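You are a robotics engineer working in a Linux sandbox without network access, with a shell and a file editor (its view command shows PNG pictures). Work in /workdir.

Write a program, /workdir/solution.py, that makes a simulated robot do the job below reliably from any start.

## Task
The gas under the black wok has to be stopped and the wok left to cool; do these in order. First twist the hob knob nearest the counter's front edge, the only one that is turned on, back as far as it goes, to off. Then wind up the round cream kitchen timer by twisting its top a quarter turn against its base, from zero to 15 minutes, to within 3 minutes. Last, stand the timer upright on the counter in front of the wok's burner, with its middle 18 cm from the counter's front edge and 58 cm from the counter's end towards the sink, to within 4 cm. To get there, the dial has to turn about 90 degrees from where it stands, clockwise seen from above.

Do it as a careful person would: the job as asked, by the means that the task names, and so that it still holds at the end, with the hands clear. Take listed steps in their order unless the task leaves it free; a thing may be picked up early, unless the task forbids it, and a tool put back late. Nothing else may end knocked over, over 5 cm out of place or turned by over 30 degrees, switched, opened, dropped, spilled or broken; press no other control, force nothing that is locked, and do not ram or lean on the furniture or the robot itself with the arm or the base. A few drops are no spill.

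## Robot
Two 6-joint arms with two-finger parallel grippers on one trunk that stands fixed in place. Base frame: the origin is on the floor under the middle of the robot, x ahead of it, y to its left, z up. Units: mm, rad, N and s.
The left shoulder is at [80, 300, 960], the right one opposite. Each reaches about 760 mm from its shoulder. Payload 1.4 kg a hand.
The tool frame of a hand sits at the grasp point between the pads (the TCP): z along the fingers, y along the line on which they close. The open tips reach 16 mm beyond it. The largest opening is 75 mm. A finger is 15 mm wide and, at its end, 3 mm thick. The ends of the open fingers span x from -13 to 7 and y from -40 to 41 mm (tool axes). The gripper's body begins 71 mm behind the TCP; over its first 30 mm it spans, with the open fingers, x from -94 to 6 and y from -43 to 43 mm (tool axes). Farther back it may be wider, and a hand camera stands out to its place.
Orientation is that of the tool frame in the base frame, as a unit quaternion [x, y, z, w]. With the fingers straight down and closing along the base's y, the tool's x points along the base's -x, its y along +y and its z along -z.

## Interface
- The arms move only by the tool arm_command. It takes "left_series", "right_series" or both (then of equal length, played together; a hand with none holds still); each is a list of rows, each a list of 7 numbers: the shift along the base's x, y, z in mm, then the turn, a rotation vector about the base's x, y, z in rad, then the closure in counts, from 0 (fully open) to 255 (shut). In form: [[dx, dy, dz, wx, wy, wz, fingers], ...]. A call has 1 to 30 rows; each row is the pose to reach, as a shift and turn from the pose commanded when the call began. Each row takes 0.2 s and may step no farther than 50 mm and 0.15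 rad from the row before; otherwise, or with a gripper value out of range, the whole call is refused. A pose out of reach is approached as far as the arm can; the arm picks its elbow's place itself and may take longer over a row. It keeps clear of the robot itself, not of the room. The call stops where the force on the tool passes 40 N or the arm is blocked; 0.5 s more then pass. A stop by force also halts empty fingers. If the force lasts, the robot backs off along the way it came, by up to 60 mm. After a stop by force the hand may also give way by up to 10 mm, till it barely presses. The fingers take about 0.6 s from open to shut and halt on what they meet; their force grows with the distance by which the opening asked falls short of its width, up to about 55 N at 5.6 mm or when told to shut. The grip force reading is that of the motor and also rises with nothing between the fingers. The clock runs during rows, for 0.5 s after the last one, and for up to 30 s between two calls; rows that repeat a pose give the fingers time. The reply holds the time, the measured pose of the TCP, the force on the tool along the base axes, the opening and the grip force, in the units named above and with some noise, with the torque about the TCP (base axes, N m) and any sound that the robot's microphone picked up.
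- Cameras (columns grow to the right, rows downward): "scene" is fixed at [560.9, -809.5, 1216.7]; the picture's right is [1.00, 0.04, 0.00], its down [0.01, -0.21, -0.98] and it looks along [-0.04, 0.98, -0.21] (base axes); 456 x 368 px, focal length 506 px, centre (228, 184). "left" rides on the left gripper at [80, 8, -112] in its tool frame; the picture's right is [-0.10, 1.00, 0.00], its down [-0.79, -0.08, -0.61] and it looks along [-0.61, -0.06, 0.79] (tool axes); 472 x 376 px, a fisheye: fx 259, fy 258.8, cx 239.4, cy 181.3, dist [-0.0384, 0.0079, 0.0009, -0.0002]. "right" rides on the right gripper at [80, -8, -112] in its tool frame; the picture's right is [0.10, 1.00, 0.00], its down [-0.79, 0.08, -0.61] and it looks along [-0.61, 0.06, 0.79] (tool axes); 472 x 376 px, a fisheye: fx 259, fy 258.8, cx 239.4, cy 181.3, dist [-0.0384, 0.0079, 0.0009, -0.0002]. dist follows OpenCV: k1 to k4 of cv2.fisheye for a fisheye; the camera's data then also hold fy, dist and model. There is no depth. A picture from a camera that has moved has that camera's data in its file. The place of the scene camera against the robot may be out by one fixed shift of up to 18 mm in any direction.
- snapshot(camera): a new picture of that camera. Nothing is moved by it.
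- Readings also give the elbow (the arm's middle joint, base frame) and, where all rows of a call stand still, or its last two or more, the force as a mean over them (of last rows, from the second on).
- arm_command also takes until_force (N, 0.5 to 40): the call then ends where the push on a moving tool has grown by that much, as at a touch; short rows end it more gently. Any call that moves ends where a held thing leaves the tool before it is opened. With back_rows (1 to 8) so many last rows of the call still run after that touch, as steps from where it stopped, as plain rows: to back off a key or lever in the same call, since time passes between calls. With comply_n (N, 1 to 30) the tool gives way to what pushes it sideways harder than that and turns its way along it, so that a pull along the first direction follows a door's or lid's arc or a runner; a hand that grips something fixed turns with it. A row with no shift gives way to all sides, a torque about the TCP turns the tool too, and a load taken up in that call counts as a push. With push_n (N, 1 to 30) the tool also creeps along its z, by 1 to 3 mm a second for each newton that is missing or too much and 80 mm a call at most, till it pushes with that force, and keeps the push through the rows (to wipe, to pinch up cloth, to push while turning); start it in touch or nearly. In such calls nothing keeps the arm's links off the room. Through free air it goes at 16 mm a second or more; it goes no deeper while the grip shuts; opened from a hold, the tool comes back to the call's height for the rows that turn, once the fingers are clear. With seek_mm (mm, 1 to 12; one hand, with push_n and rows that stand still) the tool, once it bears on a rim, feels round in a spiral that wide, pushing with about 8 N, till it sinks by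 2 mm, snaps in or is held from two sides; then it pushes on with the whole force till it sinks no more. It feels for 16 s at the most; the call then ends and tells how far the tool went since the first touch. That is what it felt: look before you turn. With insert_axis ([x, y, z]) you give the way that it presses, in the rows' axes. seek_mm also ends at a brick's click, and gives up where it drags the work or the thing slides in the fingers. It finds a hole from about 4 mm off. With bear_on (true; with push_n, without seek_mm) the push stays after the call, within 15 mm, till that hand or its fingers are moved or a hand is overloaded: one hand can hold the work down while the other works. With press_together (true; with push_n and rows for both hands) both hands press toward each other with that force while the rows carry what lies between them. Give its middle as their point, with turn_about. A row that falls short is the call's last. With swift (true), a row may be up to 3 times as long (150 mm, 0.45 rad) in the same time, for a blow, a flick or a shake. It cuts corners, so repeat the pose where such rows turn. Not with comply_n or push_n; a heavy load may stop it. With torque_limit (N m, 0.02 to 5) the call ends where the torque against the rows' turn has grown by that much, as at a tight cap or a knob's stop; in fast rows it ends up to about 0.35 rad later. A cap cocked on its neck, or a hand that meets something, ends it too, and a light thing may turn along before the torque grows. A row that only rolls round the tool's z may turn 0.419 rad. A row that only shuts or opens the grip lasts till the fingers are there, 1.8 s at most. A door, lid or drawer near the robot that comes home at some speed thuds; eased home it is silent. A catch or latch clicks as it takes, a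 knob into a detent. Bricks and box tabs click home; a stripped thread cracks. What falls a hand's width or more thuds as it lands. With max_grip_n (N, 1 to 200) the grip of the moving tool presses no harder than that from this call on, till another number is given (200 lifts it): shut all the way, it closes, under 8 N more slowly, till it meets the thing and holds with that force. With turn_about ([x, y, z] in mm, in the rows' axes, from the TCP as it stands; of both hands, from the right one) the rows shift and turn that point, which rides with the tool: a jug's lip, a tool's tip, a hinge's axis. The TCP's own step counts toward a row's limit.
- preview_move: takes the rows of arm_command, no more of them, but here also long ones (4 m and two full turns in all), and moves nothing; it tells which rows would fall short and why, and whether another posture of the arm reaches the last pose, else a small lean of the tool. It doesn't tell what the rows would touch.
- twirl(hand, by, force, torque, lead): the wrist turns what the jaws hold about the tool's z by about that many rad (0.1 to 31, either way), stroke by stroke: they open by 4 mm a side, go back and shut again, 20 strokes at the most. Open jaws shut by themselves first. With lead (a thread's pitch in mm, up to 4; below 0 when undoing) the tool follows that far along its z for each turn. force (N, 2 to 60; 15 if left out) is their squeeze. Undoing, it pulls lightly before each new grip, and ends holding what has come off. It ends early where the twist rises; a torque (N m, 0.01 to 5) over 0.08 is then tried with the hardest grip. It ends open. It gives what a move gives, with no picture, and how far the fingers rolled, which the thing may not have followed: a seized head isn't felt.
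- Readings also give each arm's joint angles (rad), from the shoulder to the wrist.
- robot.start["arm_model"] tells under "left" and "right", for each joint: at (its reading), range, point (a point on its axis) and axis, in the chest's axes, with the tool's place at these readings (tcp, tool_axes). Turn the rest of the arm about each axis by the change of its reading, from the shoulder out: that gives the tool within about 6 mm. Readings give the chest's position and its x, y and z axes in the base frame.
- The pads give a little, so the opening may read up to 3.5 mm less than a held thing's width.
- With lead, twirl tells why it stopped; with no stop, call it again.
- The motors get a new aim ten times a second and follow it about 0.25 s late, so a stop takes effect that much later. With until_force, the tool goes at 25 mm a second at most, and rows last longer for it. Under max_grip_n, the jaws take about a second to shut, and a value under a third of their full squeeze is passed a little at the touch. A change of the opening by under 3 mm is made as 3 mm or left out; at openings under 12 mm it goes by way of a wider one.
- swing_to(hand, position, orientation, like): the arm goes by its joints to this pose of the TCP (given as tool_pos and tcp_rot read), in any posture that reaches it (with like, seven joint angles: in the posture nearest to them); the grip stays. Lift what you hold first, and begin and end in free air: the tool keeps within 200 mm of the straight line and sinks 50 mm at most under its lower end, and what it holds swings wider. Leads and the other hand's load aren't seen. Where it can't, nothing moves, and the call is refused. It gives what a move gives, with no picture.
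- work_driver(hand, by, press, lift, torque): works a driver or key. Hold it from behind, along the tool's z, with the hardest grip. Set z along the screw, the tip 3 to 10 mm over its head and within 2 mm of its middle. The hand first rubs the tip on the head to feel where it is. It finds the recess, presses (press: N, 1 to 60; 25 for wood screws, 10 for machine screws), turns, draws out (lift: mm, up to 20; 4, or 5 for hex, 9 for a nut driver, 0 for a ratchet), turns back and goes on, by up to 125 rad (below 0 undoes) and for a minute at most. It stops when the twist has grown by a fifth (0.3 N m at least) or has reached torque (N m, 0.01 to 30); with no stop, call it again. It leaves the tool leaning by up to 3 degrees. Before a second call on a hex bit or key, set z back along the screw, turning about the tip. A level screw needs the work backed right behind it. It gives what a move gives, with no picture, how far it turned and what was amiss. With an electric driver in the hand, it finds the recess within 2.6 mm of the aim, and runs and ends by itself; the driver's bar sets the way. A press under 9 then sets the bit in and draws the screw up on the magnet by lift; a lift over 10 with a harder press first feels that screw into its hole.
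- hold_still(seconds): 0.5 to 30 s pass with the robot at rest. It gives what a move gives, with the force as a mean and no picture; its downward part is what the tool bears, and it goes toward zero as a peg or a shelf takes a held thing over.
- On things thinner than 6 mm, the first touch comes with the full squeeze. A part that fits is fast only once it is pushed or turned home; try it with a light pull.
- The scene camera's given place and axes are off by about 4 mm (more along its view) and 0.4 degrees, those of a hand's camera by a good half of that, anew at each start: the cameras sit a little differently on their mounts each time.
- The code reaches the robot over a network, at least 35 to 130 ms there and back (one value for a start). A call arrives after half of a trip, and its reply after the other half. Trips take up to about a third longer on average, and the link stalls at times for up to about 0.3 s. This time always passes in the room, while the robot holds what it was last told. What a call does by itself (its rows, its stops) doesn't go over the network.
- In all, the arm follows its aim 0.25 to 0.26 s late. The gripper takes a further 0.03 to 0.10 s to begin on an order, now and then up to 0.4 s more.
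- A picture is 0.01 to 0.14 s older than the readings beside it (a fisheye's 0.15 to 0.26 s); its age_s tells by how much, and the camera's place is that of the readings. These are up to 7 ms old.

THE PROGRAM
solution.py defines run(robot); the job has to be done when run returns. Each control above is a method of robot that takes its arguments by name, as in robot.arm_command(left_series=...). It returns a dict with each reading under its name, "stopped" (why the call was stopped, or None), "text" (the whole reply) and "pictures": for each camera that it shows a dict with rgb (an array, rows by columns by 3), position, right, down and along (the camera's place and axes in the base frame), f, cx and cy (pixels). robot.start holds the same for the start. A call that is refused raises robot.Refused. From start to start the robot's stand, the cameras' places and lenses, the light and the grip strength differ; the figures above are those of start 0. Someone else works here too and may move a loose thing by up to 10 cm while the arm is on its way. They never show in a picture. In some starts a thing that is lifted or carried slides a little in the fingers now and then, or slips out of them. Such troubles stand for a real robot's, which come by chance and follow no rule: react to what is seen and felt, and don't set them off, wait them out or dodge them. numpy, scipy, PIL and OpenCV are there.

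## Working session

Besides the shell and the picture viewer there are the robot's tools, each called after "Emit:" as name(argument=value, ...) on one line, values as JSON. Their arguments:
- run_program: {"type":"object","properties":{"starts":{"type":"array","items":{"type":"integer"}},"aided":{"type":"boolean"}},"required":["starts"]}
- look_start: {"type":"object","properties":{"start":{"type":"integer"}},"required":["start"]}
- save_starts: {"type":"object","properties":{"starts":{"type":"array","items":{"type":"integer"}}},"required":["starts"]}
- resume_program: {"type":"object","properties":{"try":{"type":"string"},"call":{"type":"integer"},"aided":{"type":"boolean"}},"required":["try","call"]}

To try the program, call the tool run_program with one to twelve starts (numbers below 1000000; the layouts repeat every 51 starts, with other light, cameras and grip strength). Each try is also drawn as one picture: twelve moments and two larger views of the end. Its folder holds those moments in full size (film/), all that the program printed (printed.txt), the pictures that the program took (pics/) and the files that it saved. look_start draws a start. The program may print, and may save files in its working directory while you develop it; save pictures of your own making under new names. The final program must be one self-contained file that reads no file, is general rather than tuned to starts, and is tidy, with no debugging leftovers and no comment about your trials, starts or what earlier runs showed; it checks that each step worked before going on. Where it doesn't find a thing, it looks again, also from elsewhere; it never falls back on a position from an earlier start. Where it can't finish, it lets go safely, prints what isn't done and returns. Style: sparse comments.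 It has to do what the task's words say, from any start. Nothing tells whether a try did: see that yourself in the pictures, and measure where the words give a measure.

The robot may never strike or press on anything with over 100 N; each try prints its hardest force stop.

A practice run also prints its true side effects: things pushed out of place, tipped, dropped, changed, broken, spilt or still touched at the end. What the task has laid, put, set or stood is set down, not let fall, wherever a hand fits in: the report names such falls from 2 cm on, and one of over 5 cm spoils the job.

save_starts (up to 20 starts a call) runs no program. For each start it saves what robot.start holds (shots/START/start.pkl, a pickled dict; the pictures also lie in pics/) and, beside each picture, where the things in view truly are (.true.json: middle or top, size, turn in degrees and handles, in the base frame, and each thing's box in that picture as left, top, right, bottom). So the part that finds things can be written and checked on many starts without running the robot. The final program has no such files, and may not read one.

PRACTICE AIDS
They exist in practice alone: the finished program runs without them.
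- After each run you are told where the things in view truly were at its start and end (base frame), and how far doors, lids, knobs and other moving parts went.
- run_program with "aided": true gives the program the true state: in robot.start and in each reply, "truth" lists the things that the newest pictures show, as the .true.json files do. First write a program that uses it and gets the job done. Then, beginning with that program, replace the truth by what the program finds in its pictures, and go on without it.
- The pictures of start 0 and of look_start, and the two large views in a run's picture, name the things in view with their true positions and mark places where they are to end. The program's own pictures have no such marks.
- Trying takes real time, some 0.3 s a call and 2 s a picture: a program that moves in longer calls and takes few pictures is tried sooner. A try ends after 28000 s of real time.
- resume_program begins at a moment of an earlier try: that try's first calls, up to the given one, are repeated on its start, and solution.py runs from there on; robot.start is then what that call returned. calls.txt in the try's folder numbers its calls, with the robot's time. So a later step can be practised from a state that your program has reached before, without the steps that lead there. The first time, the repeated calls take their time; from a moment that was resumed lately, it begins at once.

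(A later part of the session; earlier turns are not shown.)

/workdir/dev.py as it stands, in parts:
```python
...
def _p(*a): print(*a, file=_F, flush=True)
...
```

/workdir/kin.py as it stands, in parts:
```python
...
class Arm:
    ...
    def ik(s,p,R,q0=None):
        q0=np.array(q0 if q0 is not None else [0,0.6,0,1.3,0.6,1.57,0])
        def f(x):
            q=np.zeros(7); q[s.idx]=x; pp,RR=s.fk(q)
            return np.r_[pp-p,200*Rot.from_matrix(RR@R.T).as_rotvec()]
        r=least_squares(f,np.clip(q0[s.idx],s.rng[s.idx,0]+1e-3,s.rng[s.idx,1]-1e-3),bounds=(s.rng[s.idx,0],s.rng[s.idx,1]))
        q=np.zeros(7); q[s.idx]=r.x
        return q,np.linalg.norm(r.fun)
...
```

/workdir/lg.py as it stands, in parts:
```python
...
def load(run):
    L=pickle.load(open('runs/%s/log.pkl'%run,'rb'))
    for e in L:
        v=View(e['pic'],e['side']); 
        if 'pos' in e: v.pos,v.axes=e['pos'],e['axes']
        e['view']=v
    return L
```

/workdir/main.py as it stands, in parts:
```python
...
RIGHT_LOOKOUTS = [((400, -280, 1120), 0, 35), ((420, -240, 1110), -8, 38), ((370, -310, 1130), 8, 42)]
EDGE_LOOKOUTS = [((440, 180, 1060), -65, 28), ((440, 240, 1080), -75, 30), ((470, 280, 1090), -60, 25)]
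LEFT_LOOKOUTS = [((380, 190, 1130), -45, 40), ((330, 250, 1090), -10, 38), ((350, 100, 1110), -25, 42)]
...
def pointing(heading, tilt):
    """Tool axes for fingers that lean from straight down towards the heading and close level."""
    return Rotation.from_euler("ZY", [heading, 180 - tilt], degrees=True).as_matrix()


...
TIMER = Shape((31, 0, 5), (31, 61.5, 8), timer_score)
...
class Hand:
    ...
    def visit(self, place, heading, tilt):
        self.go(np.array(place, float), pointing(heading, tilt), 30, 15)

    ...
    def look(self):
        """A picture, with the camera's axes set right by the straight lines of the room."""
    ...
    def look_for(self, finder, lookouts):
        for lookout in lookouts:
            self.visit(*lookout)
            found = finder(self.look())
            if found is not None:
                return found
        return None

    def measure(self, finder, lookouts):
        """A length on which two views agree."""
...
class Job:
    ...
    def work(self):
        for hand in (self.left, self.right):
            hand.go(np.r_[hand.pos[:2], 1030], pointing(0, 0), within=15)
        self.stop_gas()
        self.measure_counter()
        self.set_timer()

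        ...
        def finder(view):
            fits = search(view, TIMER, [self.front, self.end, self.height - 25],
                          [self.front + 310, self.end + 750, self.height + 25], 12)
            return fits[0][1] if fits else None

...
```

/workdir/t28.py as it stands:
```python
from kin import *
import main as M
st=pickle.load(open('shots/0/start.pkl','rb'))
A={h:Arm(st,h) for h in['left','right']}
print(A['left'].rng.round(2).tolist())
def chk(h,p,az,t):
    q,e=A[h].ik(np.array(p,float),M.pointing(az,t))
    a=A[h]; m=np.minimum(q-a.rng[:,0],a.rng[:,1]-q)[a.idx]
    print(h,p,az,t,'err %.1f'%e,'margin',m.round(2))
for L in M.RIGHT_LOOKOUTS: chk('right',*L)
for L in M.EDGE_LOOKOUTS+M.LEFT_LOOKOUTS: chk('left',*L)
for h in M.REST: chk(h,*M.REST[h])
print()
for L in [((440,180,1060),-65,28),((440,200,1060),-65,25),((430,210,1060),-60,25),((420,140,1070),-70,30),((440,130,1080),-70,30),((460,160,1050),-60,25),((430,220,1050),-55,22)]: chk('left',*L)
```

```bash
cd /workdir && for d in runs/021_start11{0,1,2,3,4,5}; do head -n 8 $d/detail.txt | cut -c1-130; echo; done; python3 - <<'E'
import pickle,glob,numpy as np
S=set()
for f in glob.glob('shots/*/start.pkl'):
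    s=pickle.load(open(f,'rb'))
    S.add(tuple((np.round(np.r_[s['left_tool_pos'],s['right_tool_pos']]/10)*10).astype(int))+tuple(np.round(s['right_tcp_rot'],1)))
for x in sorted(S): print([float(v) for v in x])
E
```

```text
  t1 l [ 0.   0.  -4.5] [-0.7  0.1 -0.2] 0 -> [237.3, 463.8, 1032.7] F [1.3, -0.2, 2.0] w 75.0 
  t3 r [  0.    0.  143.9] [ 0.2 -0.5 -0.5] 0 -> [375.6, -408.3, 1009.3] F [-2.4, 1.1, -3.4] w 75.0  right hand out of reach, appr
  t4 r [ 1.1  0.6 20.7] [ 0.1 -0.5 -0.2] 0 -> [375.9, -408.3, 1010.2] F [2.5, -0.1, 0.8] w 75.0  right hand out of reach, approach
  t4 r [ 0.8  0.6 19.8] [ 0.2 -0.  -0.3] 0 -> [375.8, -408.3, 1010.5] F [2.2, 0.0, 0.9] w 75.0  right hand out of reach, approache
  t6 r [ 24.2 128.3 109.5] [  0.3 -35.   -0.3] 0 -> [400.7, -277.4, 1123.1] F [1.1, -0.2, 1.6] w 75.0 
SNAP 0 right ([490.0, 0.0, 922.0], -90.0, 0) 0.0 90.0
    skew [-1. -3. -1.]
    search 1.93 [ 953.3 -199.6  878.2] | 1.92 [ 793.5 -203.3  893.5] | 1.91 [ 793.7 -203.4  893.4] | 1.86 [ 931.3 -202.3  888.9]

  t2 l [  0.    0.  144.5] [ 0.3 -0.   0.5] 0 -> [304.0, 297.3, 1029.5] F [-3.4, 0.4, -2.4] w 74.9 
  t4 r [  0.    0.  145.7] [0.2 0.1 0. ] 0 -> [304.5, -302.0, 1027.8] F [-2.5, 0.4, -2.7] w 74.9 
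  t6 r [95.5 22.  92.2] [  0.1 -35.2   0. ] 0 -> [400.8, -280.0, 1117.8] F [2.4, -1.3, 1.6] w 74.9 
SNAP 0 right ([540.0, 0.0, 922.0], -90.0, 0) 0.0 90.0
    skew [ 1.5 -1.   0.5]
    search 1.96 [ 833.7 -203.9  911.8] | 1.96 [ 838.1 -203.   909.8] | 1.95 [ 984.3 -200.3  902.7] | 1.93 [ 977.4 -201.   903.7]
    find_front_knob [ 701.5 -205.9  917.4]
== view_knob

  t1 l [ 0.   0.  -2.8] [0.5 0.3 0. ] 0 -> [307.0, 300.2, 1032.5] F [1.0, 1.1, 1.6] w 74.9 
  t2 r [ 0.   0.  -4.1] [ 0.3 -0.1  0.2] 0 -> [237.3, -462.8, 1031.0] F [0.2, -0.2, 1.8] w 74.9 
  t5 r [162.7 182.8  89. ] [  0.2 -35.    0.3] 0 -> [397.0, -279.3, 1117.0] F [-5.3, -1.0, -6.1] w 74.9 
SNAP 0 right ([490.0, -50.0, 922.0], -90.0, 0) 0.0 90.0
    skew [ 2.  -1.  -1.5]
    search 1.91 [ 794.8 -256.2  898.1] | 1.90 [ 798.5 -255.9  896. ] | 1.90 [ 938.2 -255.6  890.7] | 1.88 [ 930.2 -256.   894.3]
    find_front_knob [ 687.3 -254.   883.9]
== view_knob

  t1 l [ 0.   0.  -4.1] [-0.3 -0.2 -0.3] 0 -> [235.9, 462.6, 1030.5] F [0.0, -0.7, -1.7] w 75.0 
  t3 r [  0.    0.  144.3] [-0.2  0.6 -0. ] 0 -> [379.1, -409.4, 1010.6] F [-3.6, 1.5, -2.7] w 75.0  right hand out of reach, appr
  t4 r [ 0.2 -0.7 19.4] [-0.1  0.6 -0. ] 0 -> [378.8, -409.0, 1012.0] F [-3.6, 1.5, -2.5] w 75.0  right hand out of reach, approac
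  t4 r [ 0.5 -1.1 18. ] [-0.1  0.6 -0. ] 0 -> [378.6, -409.8, 1012.0] F [5.5, -1.4, 2.4] w 75.0  right hand out of reach, approach
  t6 r [ 21.4 129.8 108. ] [  0.1 -34.3   0. ] 0 -> [401.0, -278.0, 1120.3] F [3.3, -0.5, 3.9] w 75.0 
SNAP 0 right ([490.0, 0.0, 922.0], -90.0, 0) 0.0 90.0
    skew [ 2.  -0.5 -0.5]
    search 1.93 [ 922.6 -208.8  895.6] | 1.90 [ 937.1 -206.4  889.6] | 1.89 [ 799.4 -207.9  895.8] | 1.89 [ 797.5 -208.   896.9]

  t2 l [  0.    0.  144.9] [ 0.3  0.2 -0.1] 0 -> [304.3, 299.8, 1029.6] F [-4.0, 1.3, -3.4] w 75.1 
  t4 r [  0.    0.  145.4] [ 0.2  0.6 -0.5] 0 -> [306.9, -298.5, 1029.3] F [-3.2, -0.7, -1.8] w 75.1 
  t6 r [93.1 18.5 90.7] [  0.3 -34.7  -0.2] 0 -> [399.7, -281.9, 1117.2] F [4.5, -0.2, 3.9] w 75.1 
SNAP 0 right ([540.0, 0.0, 922.0], -90.0, 0) 0.0 90.0
    skew [ 0.5  3.5 -3. ]
    search 2.02 [ 816.4 -206.2  922.3] | 2.02 [ 824.9 -204.7  918.3] | 1.97 [ 835.7 -202.8  911.4] | 1.92 [ 992.4 -199.   899.1]
    find_front_knob [ 763.  -193.1  882.3]
== view_knob

  t1 l [ 0.   0.  -2.7] [-0.3  0.1  0.1] 0 -> [306.2, 302.2, 1030.7] F [-1.7, -0.6, 0.7] w 74.9 
  t2 r [ 0.   0.  -4.6] [ 0.7 -0.   0.2] 0 -> [237.2, -463.3, 1032.2] F [1.0, 0.2, 1.6] w 74.9 
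  t5 r [162.8 183.3  87.8] [  0.4 -35.    0.4] 0 -> [395.2, -280.8, 1115.4] F [-3.6, -0.9, -3.4] w 74.9 
SNAP 0 right ([490.0, -50.0, 922.0], -90.0, 0) 0.0 90.0
    skew [2.5 1.5 1.5]
    search 1.92 [ 926.6 -252.6  890.8] | 1.92 [ 922.4 -253.1  892.5] | 1.91 [ 929.7 -252.5  888.8] | 1.87 [ 782.1 -254.   900.6]
    find_front_knob [ 653.6 -254.4  906. ]
== view_knob

[240.0, 460.0, 1030.0, 370.0, -410.0, 880.0, 0.0, 1.0, -0.0, -0.0]
[240.0, 460.0, 1030.0, 380.0, -410.0, 890.0, 0.0, 1.0, 0.0, 0.0]
[240.0, 460.0, 1040.0, 380.0, -410.0, 890.0, -0.0, 1.0, -0.0, 0.0]
[240.0, 470.0, 1030.0, 380.0, -410.0, 890.0, -0.0, 1.0, -0.0, 0.0]
[250.0, 470.0, 1030.0, 380.0, -410.0, 890.0, -0.0, 1.0, -0.0, 0.0]
[300.0, 300.0, 880.0, 300.0, -300.0, 880.0, -0.0, 1.0, -0.0, -0.0]
[300.0, 300.0, 890.0, 310.0, -300.0, 880.0, -0.0, 1.0, -0.0, 0.0]
[300.0, 300.0, 1030.0, 240.0, -460.0, 1030.0, 0.0, 1.0, -0.0, 0.0]
[310.0, 300.0, 880.0, 310.0, -300.0, 880.0, -0.0, 1.0, -0.0, 0.0]
[310.0, 300.0, 890.0, 310.0, -300.0, 880.0, -0.0, 1.0, 0.0, 0.0]
[310.0, 300.0, 1030.0, 240.0, -470.0, 1030.0, 0.0, 1.0, -0.0, 0.0]
[310.0, 300.0, 1030.0, 240.0, -460.0, 1030.0, 0.0, 1.0, -0.0, 0.0]
```

```bash
cd /workdir && cat >> t28.py <<'E'
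print()
for L in [((430,215,1060),-68,33),((430,220,1060),-70,35),((420,140,1070),-70,32),((425,215,1060),-68,32)]: chk('left',*L)
for t in (0,8,12,16): chk('right',(378,-409,1030),0,t); chk('left',(240,463,1030),0,t); chk('left',(305,300,1030),0,t)
E
python3 t28.py | tail -n 16
```

```text
left (430, 215, 1060) -68 33 err 0.0 margin [2.68 1.79 1.18 0.18 1.03 1.05]
left (430, 220, 1060) -70 35 err 0.0 margin [2.65 1.79 1.19 0.17 0.98 0.99]
left (420, 140, 1070) -70 32 err 0.0 margin [2.7  1.76 1.1  0.2  1.11 1.24]
left (425, 215, 1060) -68 32 err 0.0 margin [2.69 1.8  1.19 0.17 1.05 1.05]
right (378, -409, 1030) 0 0 err 10.7 margin [2.29 1.67 1.14 0.   1.53 1.77]
left (240, 463, 1030) 0 0 err 0.0 margin [1.95 1.57 1.46 0.02 1.54 1.43]
left (305, 300, 1030) 0 0 err 0.0 margin [2.58 1.62 1.51 0.02 1.54 2.06]
right (378, -409, 1030) 0 8 err 0.0 margin [2.27 1.75 1.21 0.09 1.49 1.75]
left (240, 463, 1030) 0 8 err 0.0 margin [1.9  1.47 1.38 0.11 1.45 1.38]
left (305, 300, 1030) 0 8 err 0.0 margin [2.58 1.49 1.4  0.14 1.54 2.06]
right (378, -409, 1030) 0 12 err 0.0 margin [2.26 1.78 1.3  0.17 1.47 1.74]
left (240, 463, 1030) 0 12 err 0.0 margin [1.87 1.43 1.34 0.16 1.4  1.36]
left (305, 300, 1030) 0 12 err 0.0 margin [2.58 1.43 1.34 0.21 1.54 2.06]
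right (378, -409, 1030) 0 16 err 0.0 margin [2.25 1.72 1.38 0.26 1.45 1.74]
left (240, 463, 1030) 0 16 err 0.0 margin [1.84 1.38 1.3  0.2  1.35 1.33]
left (305, 300, 1030) 0 16 err 0.0 margin [2.58 1.36 1.28 0.27 1.54 2.06]
```

```bash
cd /workdir && python3 - <<'E'
s=open('main.py').read()
def rep(a,b):
    global s
    assert s.count(a)==1,(s.count(a),a)
    s=s.replace(a,b)
rep("EDGE_LOOKOUTS = [((440, 180, 1060), -65, 28), ((440, 240, 1080), -75, 30), ((470, 280, 1090), -60, 25)]",
    "EDGE_LOOKOUTS = [((440, 180, 1060), -65, 28), ((430, 215, 1060), -68, 33), ((420, 140, 1070), -70, 32)]")
rep("pointing(0, 0), within=15)","pointing(0, 12), within=15)")
rep('''            self.visit(*lookout)
            found = finder(self.look())
''','''            try:
                self.visit(*lookout)
            except Setback as setback:
                print("looking round:", setback)
                continue
            found = finder(self.look())
''')
open('main.py','w').write(s)
E
cat main.py dev.py > solution.py
```

```text
(no output)
```

View /workdir/runs/021_start117/film.png

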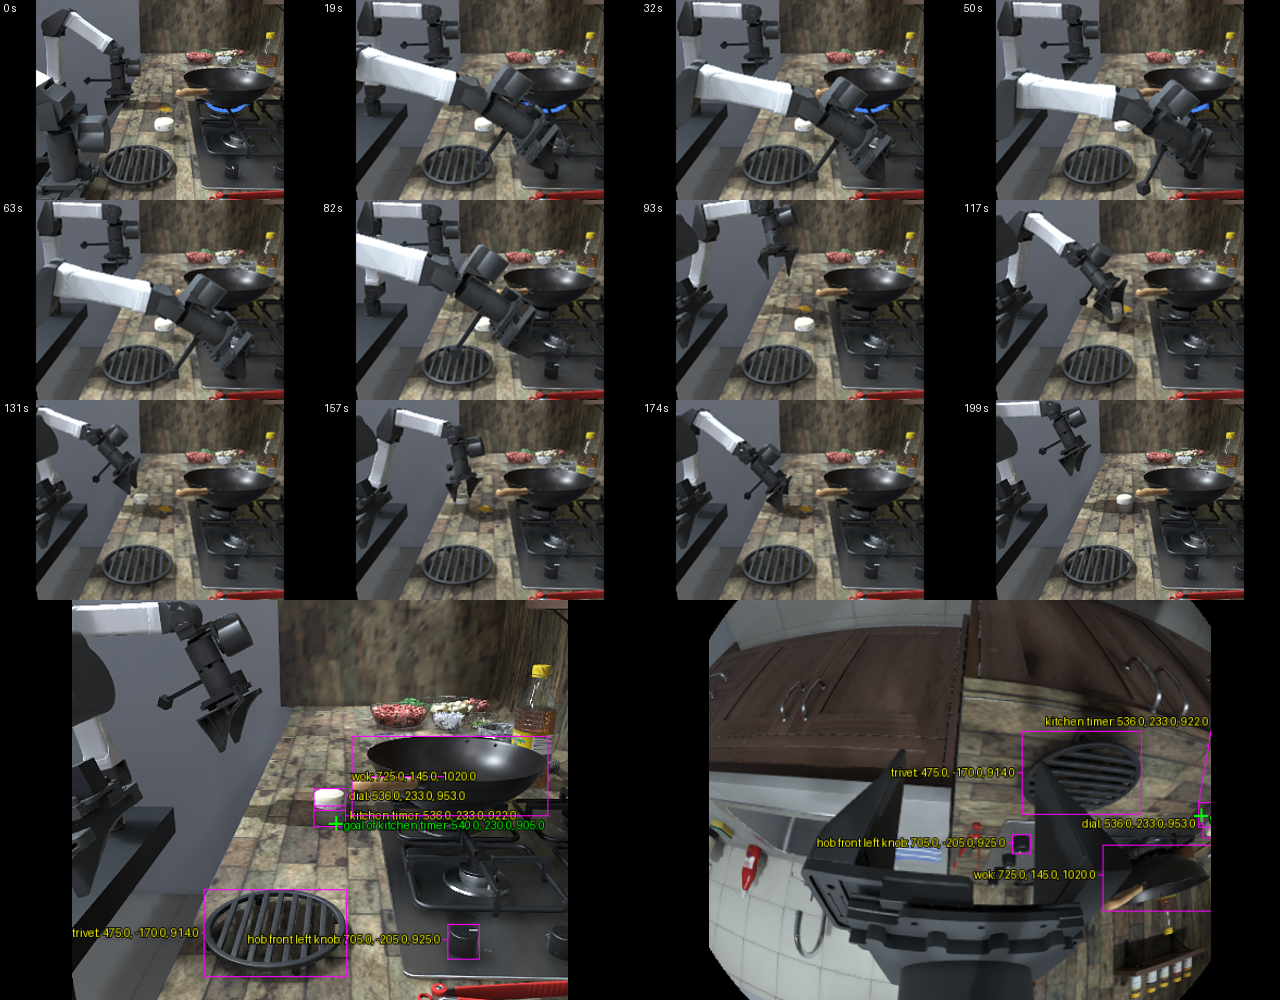

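```bash
cd /workdir && cat > t29.py <<'E'
import numpy as np, main as M
from kin import *
st=pickle.load(open('shots/0/start.pkl','rb')); arm=Arm(st,'left')
def boxd(P,lo,hi): return np.linalg.norm(np.maximum(np.maximum(lo-P,P-hi),0),axis=1)+np.minimum(np.max(np.maximum(lo-P,P-hi),axis=1),0)
def clear(p,az,t,off):
    R=M.pointing(az,t); H=np.linspace([687,85,1050],[581,-86,1075],60)+off
    L=(H-p)@R
    d=boxd(L,np.array([-94,-43,-125]),np.array([6,43,-71])).min()-13
    a=np.linspace(0,6.28,120); W=np.c_[790+178*np.cos(a),230+178*np.sin(a),0*a+1040]+off
    return min(d,boxd((W-p)@R,np.array([-94,-43,-125]),np.array([6,43,-71])).min())
for name,off in (('A',[0,0,0]),('B',[-50,-50,0]),('C',[-50,0,0])):
    print(name,'   x:',list(range(-100,101,20)))
    for dy in range(100,-101,-20):
        row=[]
        for dx in range(-100,101,20):
            if np.hypot(dx,dy)>102: row.append('     '); continue
            p=np.array([540+dx,dy,933.])+off
            v=p[:2]-[60,300]; az=np.degrees(np.arctan2(v[1],v[0])); t=np.interp(np.hypot(*v),[400,660],[45,55])
            q,e=arm.ik(p,M.pointing(az,t))
            row.append('%4.0f%s'%(clear(p,az,t,np.array(off)),'*' if e>2 else ' '))
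        print('%4d'%dy,''.join(row))
E
python3 t29.py; python3 - <<'E'
import json,glob
print(open(sorted(glob.glob('/workdir/shots/0/pics/*scene.true.json'))[0]).read()[:2500])
E
```

```text
A    x: [-100, -80, -60, -40, -20, 0, 20, 40, 60, 80, 100]
 100                       85   68   52                     
  80            127  110   93   76   60   44   29           
  60       151  135  118  101   85   70   54   39   26      
  40       146  131  116   99   83   67   50   35   19      
  20  150  135  120  105   90   75   59   43   27   13   -0 
   0  139  124  109   95   80   65   50   35   20    6   -7 
 -20  128  114   99   84   69   54   40   25   11   -2  -11 
 -40       103   89   74   59   44   30   16    3   -6      
 -60        93   79   64   49   35   21    9   -1  -11      
 -80             69   55   40   26   14    4   -6           
-100                       32   19    9                     
B    x: [-100, -80, -60, -40, -20, 0, 20, 40, 60, 80, 100]
 100                       81   64   48                     
  80            124  106   89   73   57   41   26           
  60       149  132  115   99   83   67   52   37   23      
  40       139  124  109   94   80   65   50   35   20      
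  20  143  128  114   99   84   69   54   39   24   10   -5 
   0  133  118  103   88   74   59   44   29   14    0  -10 
 -20  123  108   93   78   63   49   34   19    6   -5  -15 
 -40        98   83   68   54   39   25   11    0  -10      
 -60        88   74   59   44   30   17    5   -5  -14      
 -80             64   50   36   22   11    1   -9           
-100                       28   16    6                     
C    x: [-100, -80, -60, -40, -20, 0, 20, 40, 60, 80, 100]
 100                       82   65   48                     
  80            124  107   90   73   57   41   26           
  60       149  132  115   99   83   67   52   37   23      
  40       140  125  110   96   81   65   49   33   17      
  20  144  129  114  100   85   70   55   40   25   10   -4 
   0  133  119  104   89   74   59   45   30   15    1  -10 
 -20  123  108   93   79   64   49   35   20    6   -5  -14 
 -40        98   83   69   54   39   25   11    0  -10      
 -60        88   73   59   44   30   17    5   -5  -14      
 -80             64   50   36   22   11    1   -9           
-100                       28   16    6                     
{"time_s": 0.0, "things": [{"name": "hob front left knob", "centre": [705.0, -205.0, 925.0], "handles": [[705.0, -205.0, 928.0]], "moves": "turns", "axis": [0.0, 0.0, -1.0], "pivot": [705.0, -205.0, 911.0], "now": 90.0, "shut_open": [0.0, 160.0], "box": [340, 294, 370, 325]}, {"name": "dial", "centre": [540.0, 0.0, 953.0], "moves": "turns", "axis": [0.0, 0.0, -1.0], "pivot": [540.0, 0.0, 944.0], "now": 0.0, "shut_open": [0.0, 355.0], "box": [215, 225, 252, 249]}, {"name": "kitchen timer", "centre": [540.0, 0.0, 922.0], "size": [62.0, 62.0, 34.0], "yaw": -90.0, "tilt": 0, "foot_top_z": [905.0, 939.0], "box": [215, 244, 252, 269]}, {"name":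 "counter before the hob", "top": [480.0, 130.0, 905.0], "size": [400.0, 220.0], "yaw": -90.0}, {"name": "trivet", "centre": [475.0, -170.0, 914.0], "size": [180.0, 180.0, 18.0], "yaw": -90.0, "tilt": 0, "foot_top_z": [905.0, 923.0], "box": [114, 270, 246, 337]}, {"name": "right pan cupboard door", "centre": [404.0, -165.0, 511.0], "handles": [[355.0, -38.0, 747.0]], "moves": "turns", "axis": [0.0, 0.0, 1.0], "pivot": [395.0, -328.0, 509.0], "now": 0.0, "shut_open": [0.0, 108.0]}, {"name": "left pan cupboard door", "centre": [404.0, 163.0, 511.0], "handles": [[355.0, 36.0, 747.0]], "moves": "turns", "axis": [0.0, 0.0, -1.0], "pivot": [395.0, 327.0, 509.0], "now": 0.0, "shut_open": [0.0, 108.0]}]}
```

```bash
cd /workdir && cat > hook2.py <<'E'

# test: spoil the belief about the timer's place, as if it had been moved
_rng = np.random.default_rng()
def _off(lo=25, hi=100):
    a = _rng.uniform(0, 6.283); return _rng.uniform(lo, hi) * np.array([np.cos(a), np.sin(a), 0])
_todo = {'far', 'mid', 'near', 'top', 'topnear'}
_ci = Hand.close_in
def _ci2(self, shape, foot, offset, rot, *a):
    if shape is not TIMER: return _ci(self, shape, foot, offset, rot, *a)
    n = np.linalg.norm(offset[:2])
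    key = 'far' if n > 85 else 'mid' if n > 10 else 'top' if offset[2] > 100 else None
    if key in _todo:
        _todo.discard(key); o = _off(); o[0] = min(o[0], 50); _p('== HOOK', key, o); foot = foot + o
        return _ci(self, shape, foot, offset, rot, *a)
    foot, view = _ci(self, shape, foot, offset, rot, *a)
    if key is None and 'topnear' in _todo:
        _todo.discard('topnear'); o = _off(15, 60); _p('== HOOK topnear', o); foot = foot + o
    return foot, view
Hand.close_in = _ci2
_ca = Job.carry
def _ca2(self, rot, place):
    if 'near' in _todo:
        _todo.discard('near'); o = _off(20, 60); o[0] = min(o[0], 40); _p('== HOOK near', o); self.timer = self.timer + o
    _ca(self, rot, place)
Job.carry = _ca2
E
cat main.py dev.py hook2.py > solution.py; python3 -c "import solution"
```

```text
(no output)
```

Emit:
run_program(starts=[116,122,123,124,125,126], aided=true)

```text
start 116: the program ran to its end; ended at 261 s after 168 calls; force stops 1, the hardest at 40 N; side effects: none; picture: runs/022_start116/film.png
truly, at the start (base frame, mm): hob front left knob middle [655.0, -205.0, 925.0], turned to 90.0 degrees (shut 0.0, open 160.0); dial middle [490.0, 0.0, 953.0], turned to 0.0 degrees (shut 0.0, open 355.0); kitchen timer middle [490.0, 0.0, 922.0], turned -90.0 degrees; counter before the hob top [430.0, 130.0, 905.0], turned -90.0 degrees; trivet middle [425.0, -170.0, 914.0], turned -90.0 degrees; tongs middle [736.0, -290.0, 920.0], turned 0.0 degrees; dish cloth middle [790.0, -450.0, 913.0], its own corners [[713.0, -526.0, 915.0], [720.0, -527.0, 918.0], [719.0, -522.0, 919.0], [716.0, -519.0, 920.0]], 27% lying open; store cupboard drawer middle [552.0, 628.0, 779.0], slid to -0.0 (shut 0.0, open 475.0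); right pan cupboard door middle [354.0, -165.0, 511.0], turned to 0.0 degrees (shut 0.0, open 108.0); hob back left knob middle [775.0, -205.0, 925.0], turned to 0.0 degrees (shut 0.0, open 160.0)
truly, at the end (base frame, mm): hob front left knob middle [655.0, -205.0, 925.0], turned to 0.3 degrees (shut 0.0, open 160.0); dial middle [486.0, 229.0, 953.0], turned to 89.0 degrees (shut 0.0, open 355.0); kitchen timer middle [486.0, 229.0, 922.0], turned -109.0 degrees; counter before the hob top [430.0, 130.0, 905.0], turned -90.0 degrees; trivet middle [425.0, -170.0, 914.0], turned -90.0 degrees; wok middle [675.0, 145.0, 1020.0], turned -122.0 degrees
truly, parts that move: hob front left knob turns from 0 (shut) to 160 (open) degrees: 90 at the start, 0 to 90 on the way, 0.3 at the end; dial turns from 0 (shut) to 355 (open) degrees: 0 at the start, 0 to 92.3 on the way, 89 at the end; store cupboard drawer slides from 0 (shut) to 475 (open) mm: -0 at the start, -0 to -0 on the way, -0 at the end; right pan cupboard door turns from 0 (shut) to 108 (open) degrees: 0 at the start, 0 to 0 on the way, 0 at the end; hob back left knob turns from 0 (shut) to 160 (open) degrees: 0 at the start, 0 to 0 on the way, 0 at the end; hob back right knob turns from 0 (shut) to 160 (open) degrees: 0 at the start, 0 to 0 on the way, 0 at the end; hob front right knob turns from 0 (shut) to 160 (open) degrees: 0 at the start, 0 to 0 on the way, 0 at the end; left pan cupboard door turns from 0 (shut) to 108 (open) degrees: 0 at the start, 0 to 0 on the way, 0 at the end
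timer: it was lost from sight
timer: it was lost from sight
timer: the twist was cut short
Gas off; the timer stands in its place and shows 15.1 minutes.

start 122: the program ran to its end; ended at 270 s after 191 calls; force stops 0; side effects: none; picture: runs/022_start122/film.png
truly, at the start (base frame, mm): hob front left knob middle [655.0, -255.0, 925.0], turned to 90.0 degrees (shut 0.0, open 160.0); dial middle [490.0, -50.0, 953.0], turned to 0.0 degrees (shut 0.0, open 355.0); kitchen timer middle [490.0, -50.0, 922.0], turned -90.0 degrees; counter before the hob top [430.0, 80.0, 905.0], turned -90.0 degrees; trivet middle [425.0, -220.0, 914.0], turned -90.0 degrees; wok middle [675.0, 95.0, 1020.0], turned -122.0 degrees; store cupboard drawer middle [552.0, 578.0, 779.0], slid to -0.0 (shut 0.0, open 475.0)
truly, at the end (base frame, mm): hob front left knob middle [655.0, -255.0, 925.0], turned to 0.4 degrees (shut 0.0, open 160.0); dial middle [497.0, 173.0, 953.0], turned to 91.8 degrees (shut 0.0, open 355.0); kitchen timer middle [497.0, 173.0, 922.0], turned -107.0 degrees; counter before the hob top [430.0, 80.0, 905.0], turned -90.0 degrees; trivet middle [425.0, -220.0, 914.0], turned -90.0 degrees; wok middle [675.0, 95.0, 1020.0], turned -122.0 degrees; store cupboard drawer middle [552.0, 578.0, 779.0], slid to -0.0 (shut 0.0, open 475.0); tongs middle [736.0, -340.0, 920.0], turned 0.0 degrees
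truly, parts that move: hob front left knob turns from 0 (shut) to 160 (open) degrees: 90 at the start, 0 to 90.2 on the way, 0.4 at the end; dial turns from 0 (shut) to 355 (open) degrees: 0 at the start, 0 to 95.2 on the way, 91.8 at the end; store cupboard drawer slides from 0 (shut) to 475 (open) mm: -0 at the start, -0 to -0 on the way, -0 at the end; hob back left knob turns from 0 (shut) to 160 (open) degrees: 0 at the start, 0 to 0 on the way, 0 at the end; hob back right knob turns from 0 (shut) to 160 (open) degrees: 0 at the start, 0 to 0 on the way, 0 at the end; hob front right knob turns from 0 (shut) to 160 (open) degrees: 0 at the start, 0 to 0 on the way, 0 at the end; left pan cupboard door turns from 0 (shut) to 108 (open) degrees: 0 at the start, 0 to 0 on the way, 0 at the end
timer: it was lost from sight
timer: it is not between the fingers
timer: it was lost from sight
timer: it is not between the fingers
Gas off; the timer stands in its place and shows 15.5 minutes.

start 123: the program ran to its end; ended at 391 s after 280 calls; force stops 0; side effects: none; picture: runs/022_start123/film.png
truly, at the start (base frame, mm): hob front left knob middle [655.0, -205.0, 925.0], turned to 90.0 degrees (shut 0.0, open 160.0); dial middle [490.0, 0.0, 953.0], turned to 0.0 degrees (shut 0.0, open 355.0); kitchen timer middle [490.0, 0.0, 922.0], turned -90.0 degrees; counter before the hob top [430.0, 130.0, 905.0], turned -90.0 degrees; trivet middle [425.0, -170.0, 914.0], turned -90.0 degrees; tongs middle [736.0, -290.0, 920.0], turned 0.0 degrees; dish cloth middle [790.0, -450.0, 913.0], its own corners [[713.0, -526.0, 915.0], [720.0, -527.0, 918.0], [719.0, -522.0, 919.0], [716.0, -519.0, 920.0]], 27% lying open; store cupboard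 drawer middle [552.0, 628.0, 779.0], slid to -0.0 (shut 0.0, open 475.0); right pan cupboard door middle [354.0, -165.0, 511.0], turned to 0.0 degrees (shut 0.0, open 108.0)
truly, at the end (base frame, mm): hob front left knob middle [655.0, -205.0, 925.0], turned to 0.7 degrees (shut 0.0, open 160.0); dial middle [490.0, 224.0, 953.0], turned to 92.8 degrees (shut 0.0, open 355.0); kitchen timer middle [490.0, 224.0, 922.0], turned -91.0 degrees; counter before the hob top [430.0, 130.0, 905.0], turned -90.0 degrees; trivet middle [425.0, -170.0, 914.0], turned -90.0 degrees; wok middle [676.0, 144.0, 1020.0], turned -121.0 degrees
truly, parts that move: hob front left knob turns from 0 (shut) to 160 (open) degrees: 90 at the start, 0 to 90 on the way, 0.7 at the end; dial turns from 0 (shut) to 355 (open) degrees: 0 at the start, 0 to 98.2 on the way, 92.8 at the end; store cupboard drawer slides from 0 (shut) to 475 (open) mm: -0 at the start, -0 to -0 on the way, -0 at the end; right pan cupboard door turns from 0 (shut) to 108 (open) degrees: 0 at the start, 0 to 0 on the way, 0 at the end; hob back left knob turns from 0 (shut) to 160 (open) degrees: 0 at the start, 0 to 0 on the way, 0 at the end; kitchen scale tare button slides from 0 (shut) to 2 (open) mm: -0 at the start, -0 to -0 on the way, -0 at the end; hob back right knob turns from 0 (shut) to 160 (open) degrees: 0 at the start, 0 to 0 on the way, 0 at the end; hob front right knob turns from 0 (shut) to 160 (open) degrees: 0 at the start, 0 to 0 on the way, 0 at the end
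timer: it is not between the fingers
timer: it was lost from sight
timer: it is not between the fingers
Gas off; the timer stands in its place and shows 15.7 minutes.

start 124: the program ran to its end; ended at 254 s after 176 calls; force stops 0; side effects: none; picture: runs/022_start124/film.png
truly, at the start (base frame, mm): hob front left knob middle [655.0, -255.0, 925.0], turned to 90.0 degrees (shut 0.0, open 160.0); dial middle [490.0, -50.0, 953.0], turned to 0.0 degrees (shut 0.0, open 355.0); kitchen timer middle [490.0, -50.0, 922.0], turned -90.0 degrees; counter before the hob top [430.0, 80.0, 905.0], turned -90.0 degrees; trivet middle [425.0, -220.0, 914.0], turned -90.0 degrees; wok middle [675.0, 95.0, 1020.0], turned -122.0 degrees; store cupboard drawer middle [552.0, 578.0, 779.0], slid to -0.0 (shut 0.0, open 475.0)
truly, at the end (base frame, mm): hob front left knob middle [655.0, -255.0, 925.0], turned to 0.4 degrees (shut 0.0, open 160.0); dial middle [497.0, 174.0, 953.0], turned to 91.6 degrees (shut 0.0, open 355.0); kitchen timer middle [497.0, 174.0, 922.0], turned -89.0 degrees; counter before the hob top [430.0, 80.0, 905.0], turned -90.0 degrees; trivet middle [425.0, -220.0, 914.0], turned -90.0 degrees; wok middle [675.0, 95.0, 1020.0], turned -122.0 degrees; tongs middle [736.0, -340.0, 920.0], turned 0.0 degrees
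truly, parts that move: hob front left knob turns from 0 (shut) to 160 (open) degrees: 90 at the start, 0 to 90 on the way, 0.4 at the end; dial turns from 0 (shut) to 355 (open) degrees: 0 at the start, 0 to 93.8 on the way, 91.6 at the end; store cupboard drawer slides from 0 (shut) to 475 (open) mm: -0 at the start, -0 to -0 on the way, -0 at the end; hob back left knob turns from 0 (shut) to 160 (open) degrees: 0 at the start, 0 to 0 on the way, 0 at the end; hob back right knob turns from 0 (shut) to 160 (open) degrees: 0 at the start, 0 to 0 on the way, 0 at the end; hob front right knob turns from 0 (shut) to 160 (open) degrees: 0 at the start, 0 to 0 on the way, 0 at the end; left pan cupboard door turns from 0 (shut) to 108 (open) degrees: 0 at the start, 0 to 0 on the way, 0 at the end
timer: it was lost from sight
timer: it is not between the fingers
timer: it was lost from sight
timer: it is not between the fingers
Gas off; the timer stands in its place and shows 15.5 minutes.

start 125: the program ran to its end; ended at 304 s after 224 calls; force stops 0; side effects: none; picture: runs/022_start125/film.png
truly, at the start (base frame, mm): hob front left knob middle [655.0, -205.0, 925.0], turned to 90.0 degrees (shut 0.0, open 160.0); dial middle [490.0, 0.0, 953.0], turned to 0.0 degrees (shut 0.0, open 355.0); kitchen timer middle [490.0, 0.0, 922.0], turned -90.0 degrees; counter before the hob top [430.0, 130.0, 905.0], turned -90.0 degrees; trivet middle [425.0, -170.0, 914.0], turned -90.0 degrees; tongs middle [736.0, -290.0, 920.0], turned 0.0 degrees; dish cloth middle [790.0, -450.0, 913.0], its own corners [[713.0, -526.0, 915.0], [720.0, -527.0, 918.0], [719.0, -522.0, 919.0], [716.0, -519.0, 920.0]], 27% lying open; store cupboard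 drawer middle [552.0, 628.0, 779.0], slid to -0.0 (shut 0.0, open 475.0); hob back left knob middle [775.0, -205.0, 925.0], turned to 0.0 degrees (shut 0.0, open 160.0); right pan cupboard door middle [354.0, -165.0, 511.0], turned to 0.0 degrees (shut 0.0, open 108.0)
truly, at the end (base frame, mm): hob front left knob middle [655.0, -205.0, 925.0], turned to 0.6 degrees (shut 0.0, open 160.0); dial middle [490.0, 232.0, 953.0], turned to 91.9 degrees (shut 0.0, open 355.0); kitchen timer middle [490.0, 232.0, 922.0], turned -131.0 degrees; counter before the hob top [430.0, 130.0, 905.0], turned -90.0 degrees; trivet middle [425.0, -170.0, 914.0], turned -90.0 degrees; wok middle [675.0, 145.0, 1020.0], turned -122.0 degrees
truly, parts that move: hob front left knob turns from 0 (shut) to 160 (open) degrees: 90 at the start, 0 to 90 on the way, 0.6 at the end; dial turns from 0 (shut) to 355 (open) degrees: 0 at the start, 0 to 96 on the way, 91.9 at the end; store cupboard drawer slides from 0 (shut) to 475 (open) mm: -0 at the start, -0 to -0 on the way, -0 at the end; hob back left knob turns from 0 (shut) to 160 (open) degrees: 0 at the start, 0 to 0 on the way, 0 at the end; right pan cupboard door turns from 0 (shut) to 108 (open) degrees: 0 at the start, 0 to 0 on the way, 0 at the end; hob back right knob turns from 0 (shut) to 160 (open) degrees: 0 at the start, 0 to 0 on the way, 0 at the end; hob front right knob turns from 0 (shut) to 160 (open) degrees: 0 at the start, 0 to 0 on the way, 0 at the end; left pan cupboard door turns from 0 (shut) to 108 (open) degrees: 0 at the start, 0 to 0 on the way, 0 at the end
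timer: it is not between the fingers
timer: it was lost from sight
timer: it is not between the fingers
Gas off; the timer stands in its place and shows 15.3 minutes.

start 126: the program ran to its end; ended at 257 s after 187 calls; force stops 0; side effects: none; picture: runs/022_start126/film.png
truly, at the start (base frame, mm): hob front left knob middle [655.0, -255.0, 925.0], turned to 90.0 degrees (shut 0.0, open 160.0); dial middle [490.0, -50.0, 953.0], turned to 0.0 degrees (shut 0.0, open 355.0); kitchen timer middle [490.0, -50.0, 922.0], turned -90.0 degrees; counter before the hob top [430.0, 80.0, 905.0], turned -90.0 degrees; trivet middle [425.0, -220.0, 914.0], turned -90.0 degrees; wok middle [675.0, 95.0, 1020.0], turned -122.0 degrees; store cupboard drawer middle [552.0, 578.0, 779.0], slid to -0.0 (shut 0.0, open 475.0)
truly, at the end (base frame, mm): hob front left knob middle [655.0, -255.0, 925.0], turned to 0.5 degrees (shut 0.0, open 160.0); dial middle [495.0, 171.0, 953.0], turned to 90.1 degrees (shut 0.0, open 355.0); kitchen timer middle [495.0, 171.0, 922.0], turned -99.0 degrees; counter before the hob top [430.0, 80.0, 905.0], turned -90.0 degrees; trivet middle [425.0, -220.0, 914.0], turned -90.0 degrees; wok middle [675.0, 95.0, 1020.0], turned -122.0 degrees; tongs middle [736.0, -340.0, 920.0], turned 0.0 degrees
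truly, parts that move: hob front left knob turns from 0 (shut) to 160 (open) degrees: 90 at the start, 0 to 90 on the way, 0.5 at the end; dial turns from 0 (shut) to 355 (open) degrees: 0 at the start, 0 to 93.6 on the way, 90.1 at the end; store cupboard drawer slides from 0 (shut) to 475 (open) mm: -0 at the start, -0 to -0 on the way, -0 at the end; hob back left knob turns from 0 (shut) to 160 (open) degrees: 0 at the start, 0 to 0 on the way, 0 at the end; hob back right knob turns from 0 (shut) to 160 (open) degrees: 0 at the start, 0 to 0 on the way, 0 at the end; hob front right knob turns from 0 (shut) to 160 (open) degrees: 0 at the start, 0 to 0 on the way, 0 at the end; left pan cupboard door turns from 0 (shut) to 108 (open) degrees: 0 at the start, 0 to 0 on the way, 0 at the end
timer: it was lost from sight
timer: it was lost from sight
timer: it is not between the fingers
Gas off; the timer stands in its place and shows 15.2 minutes.
```

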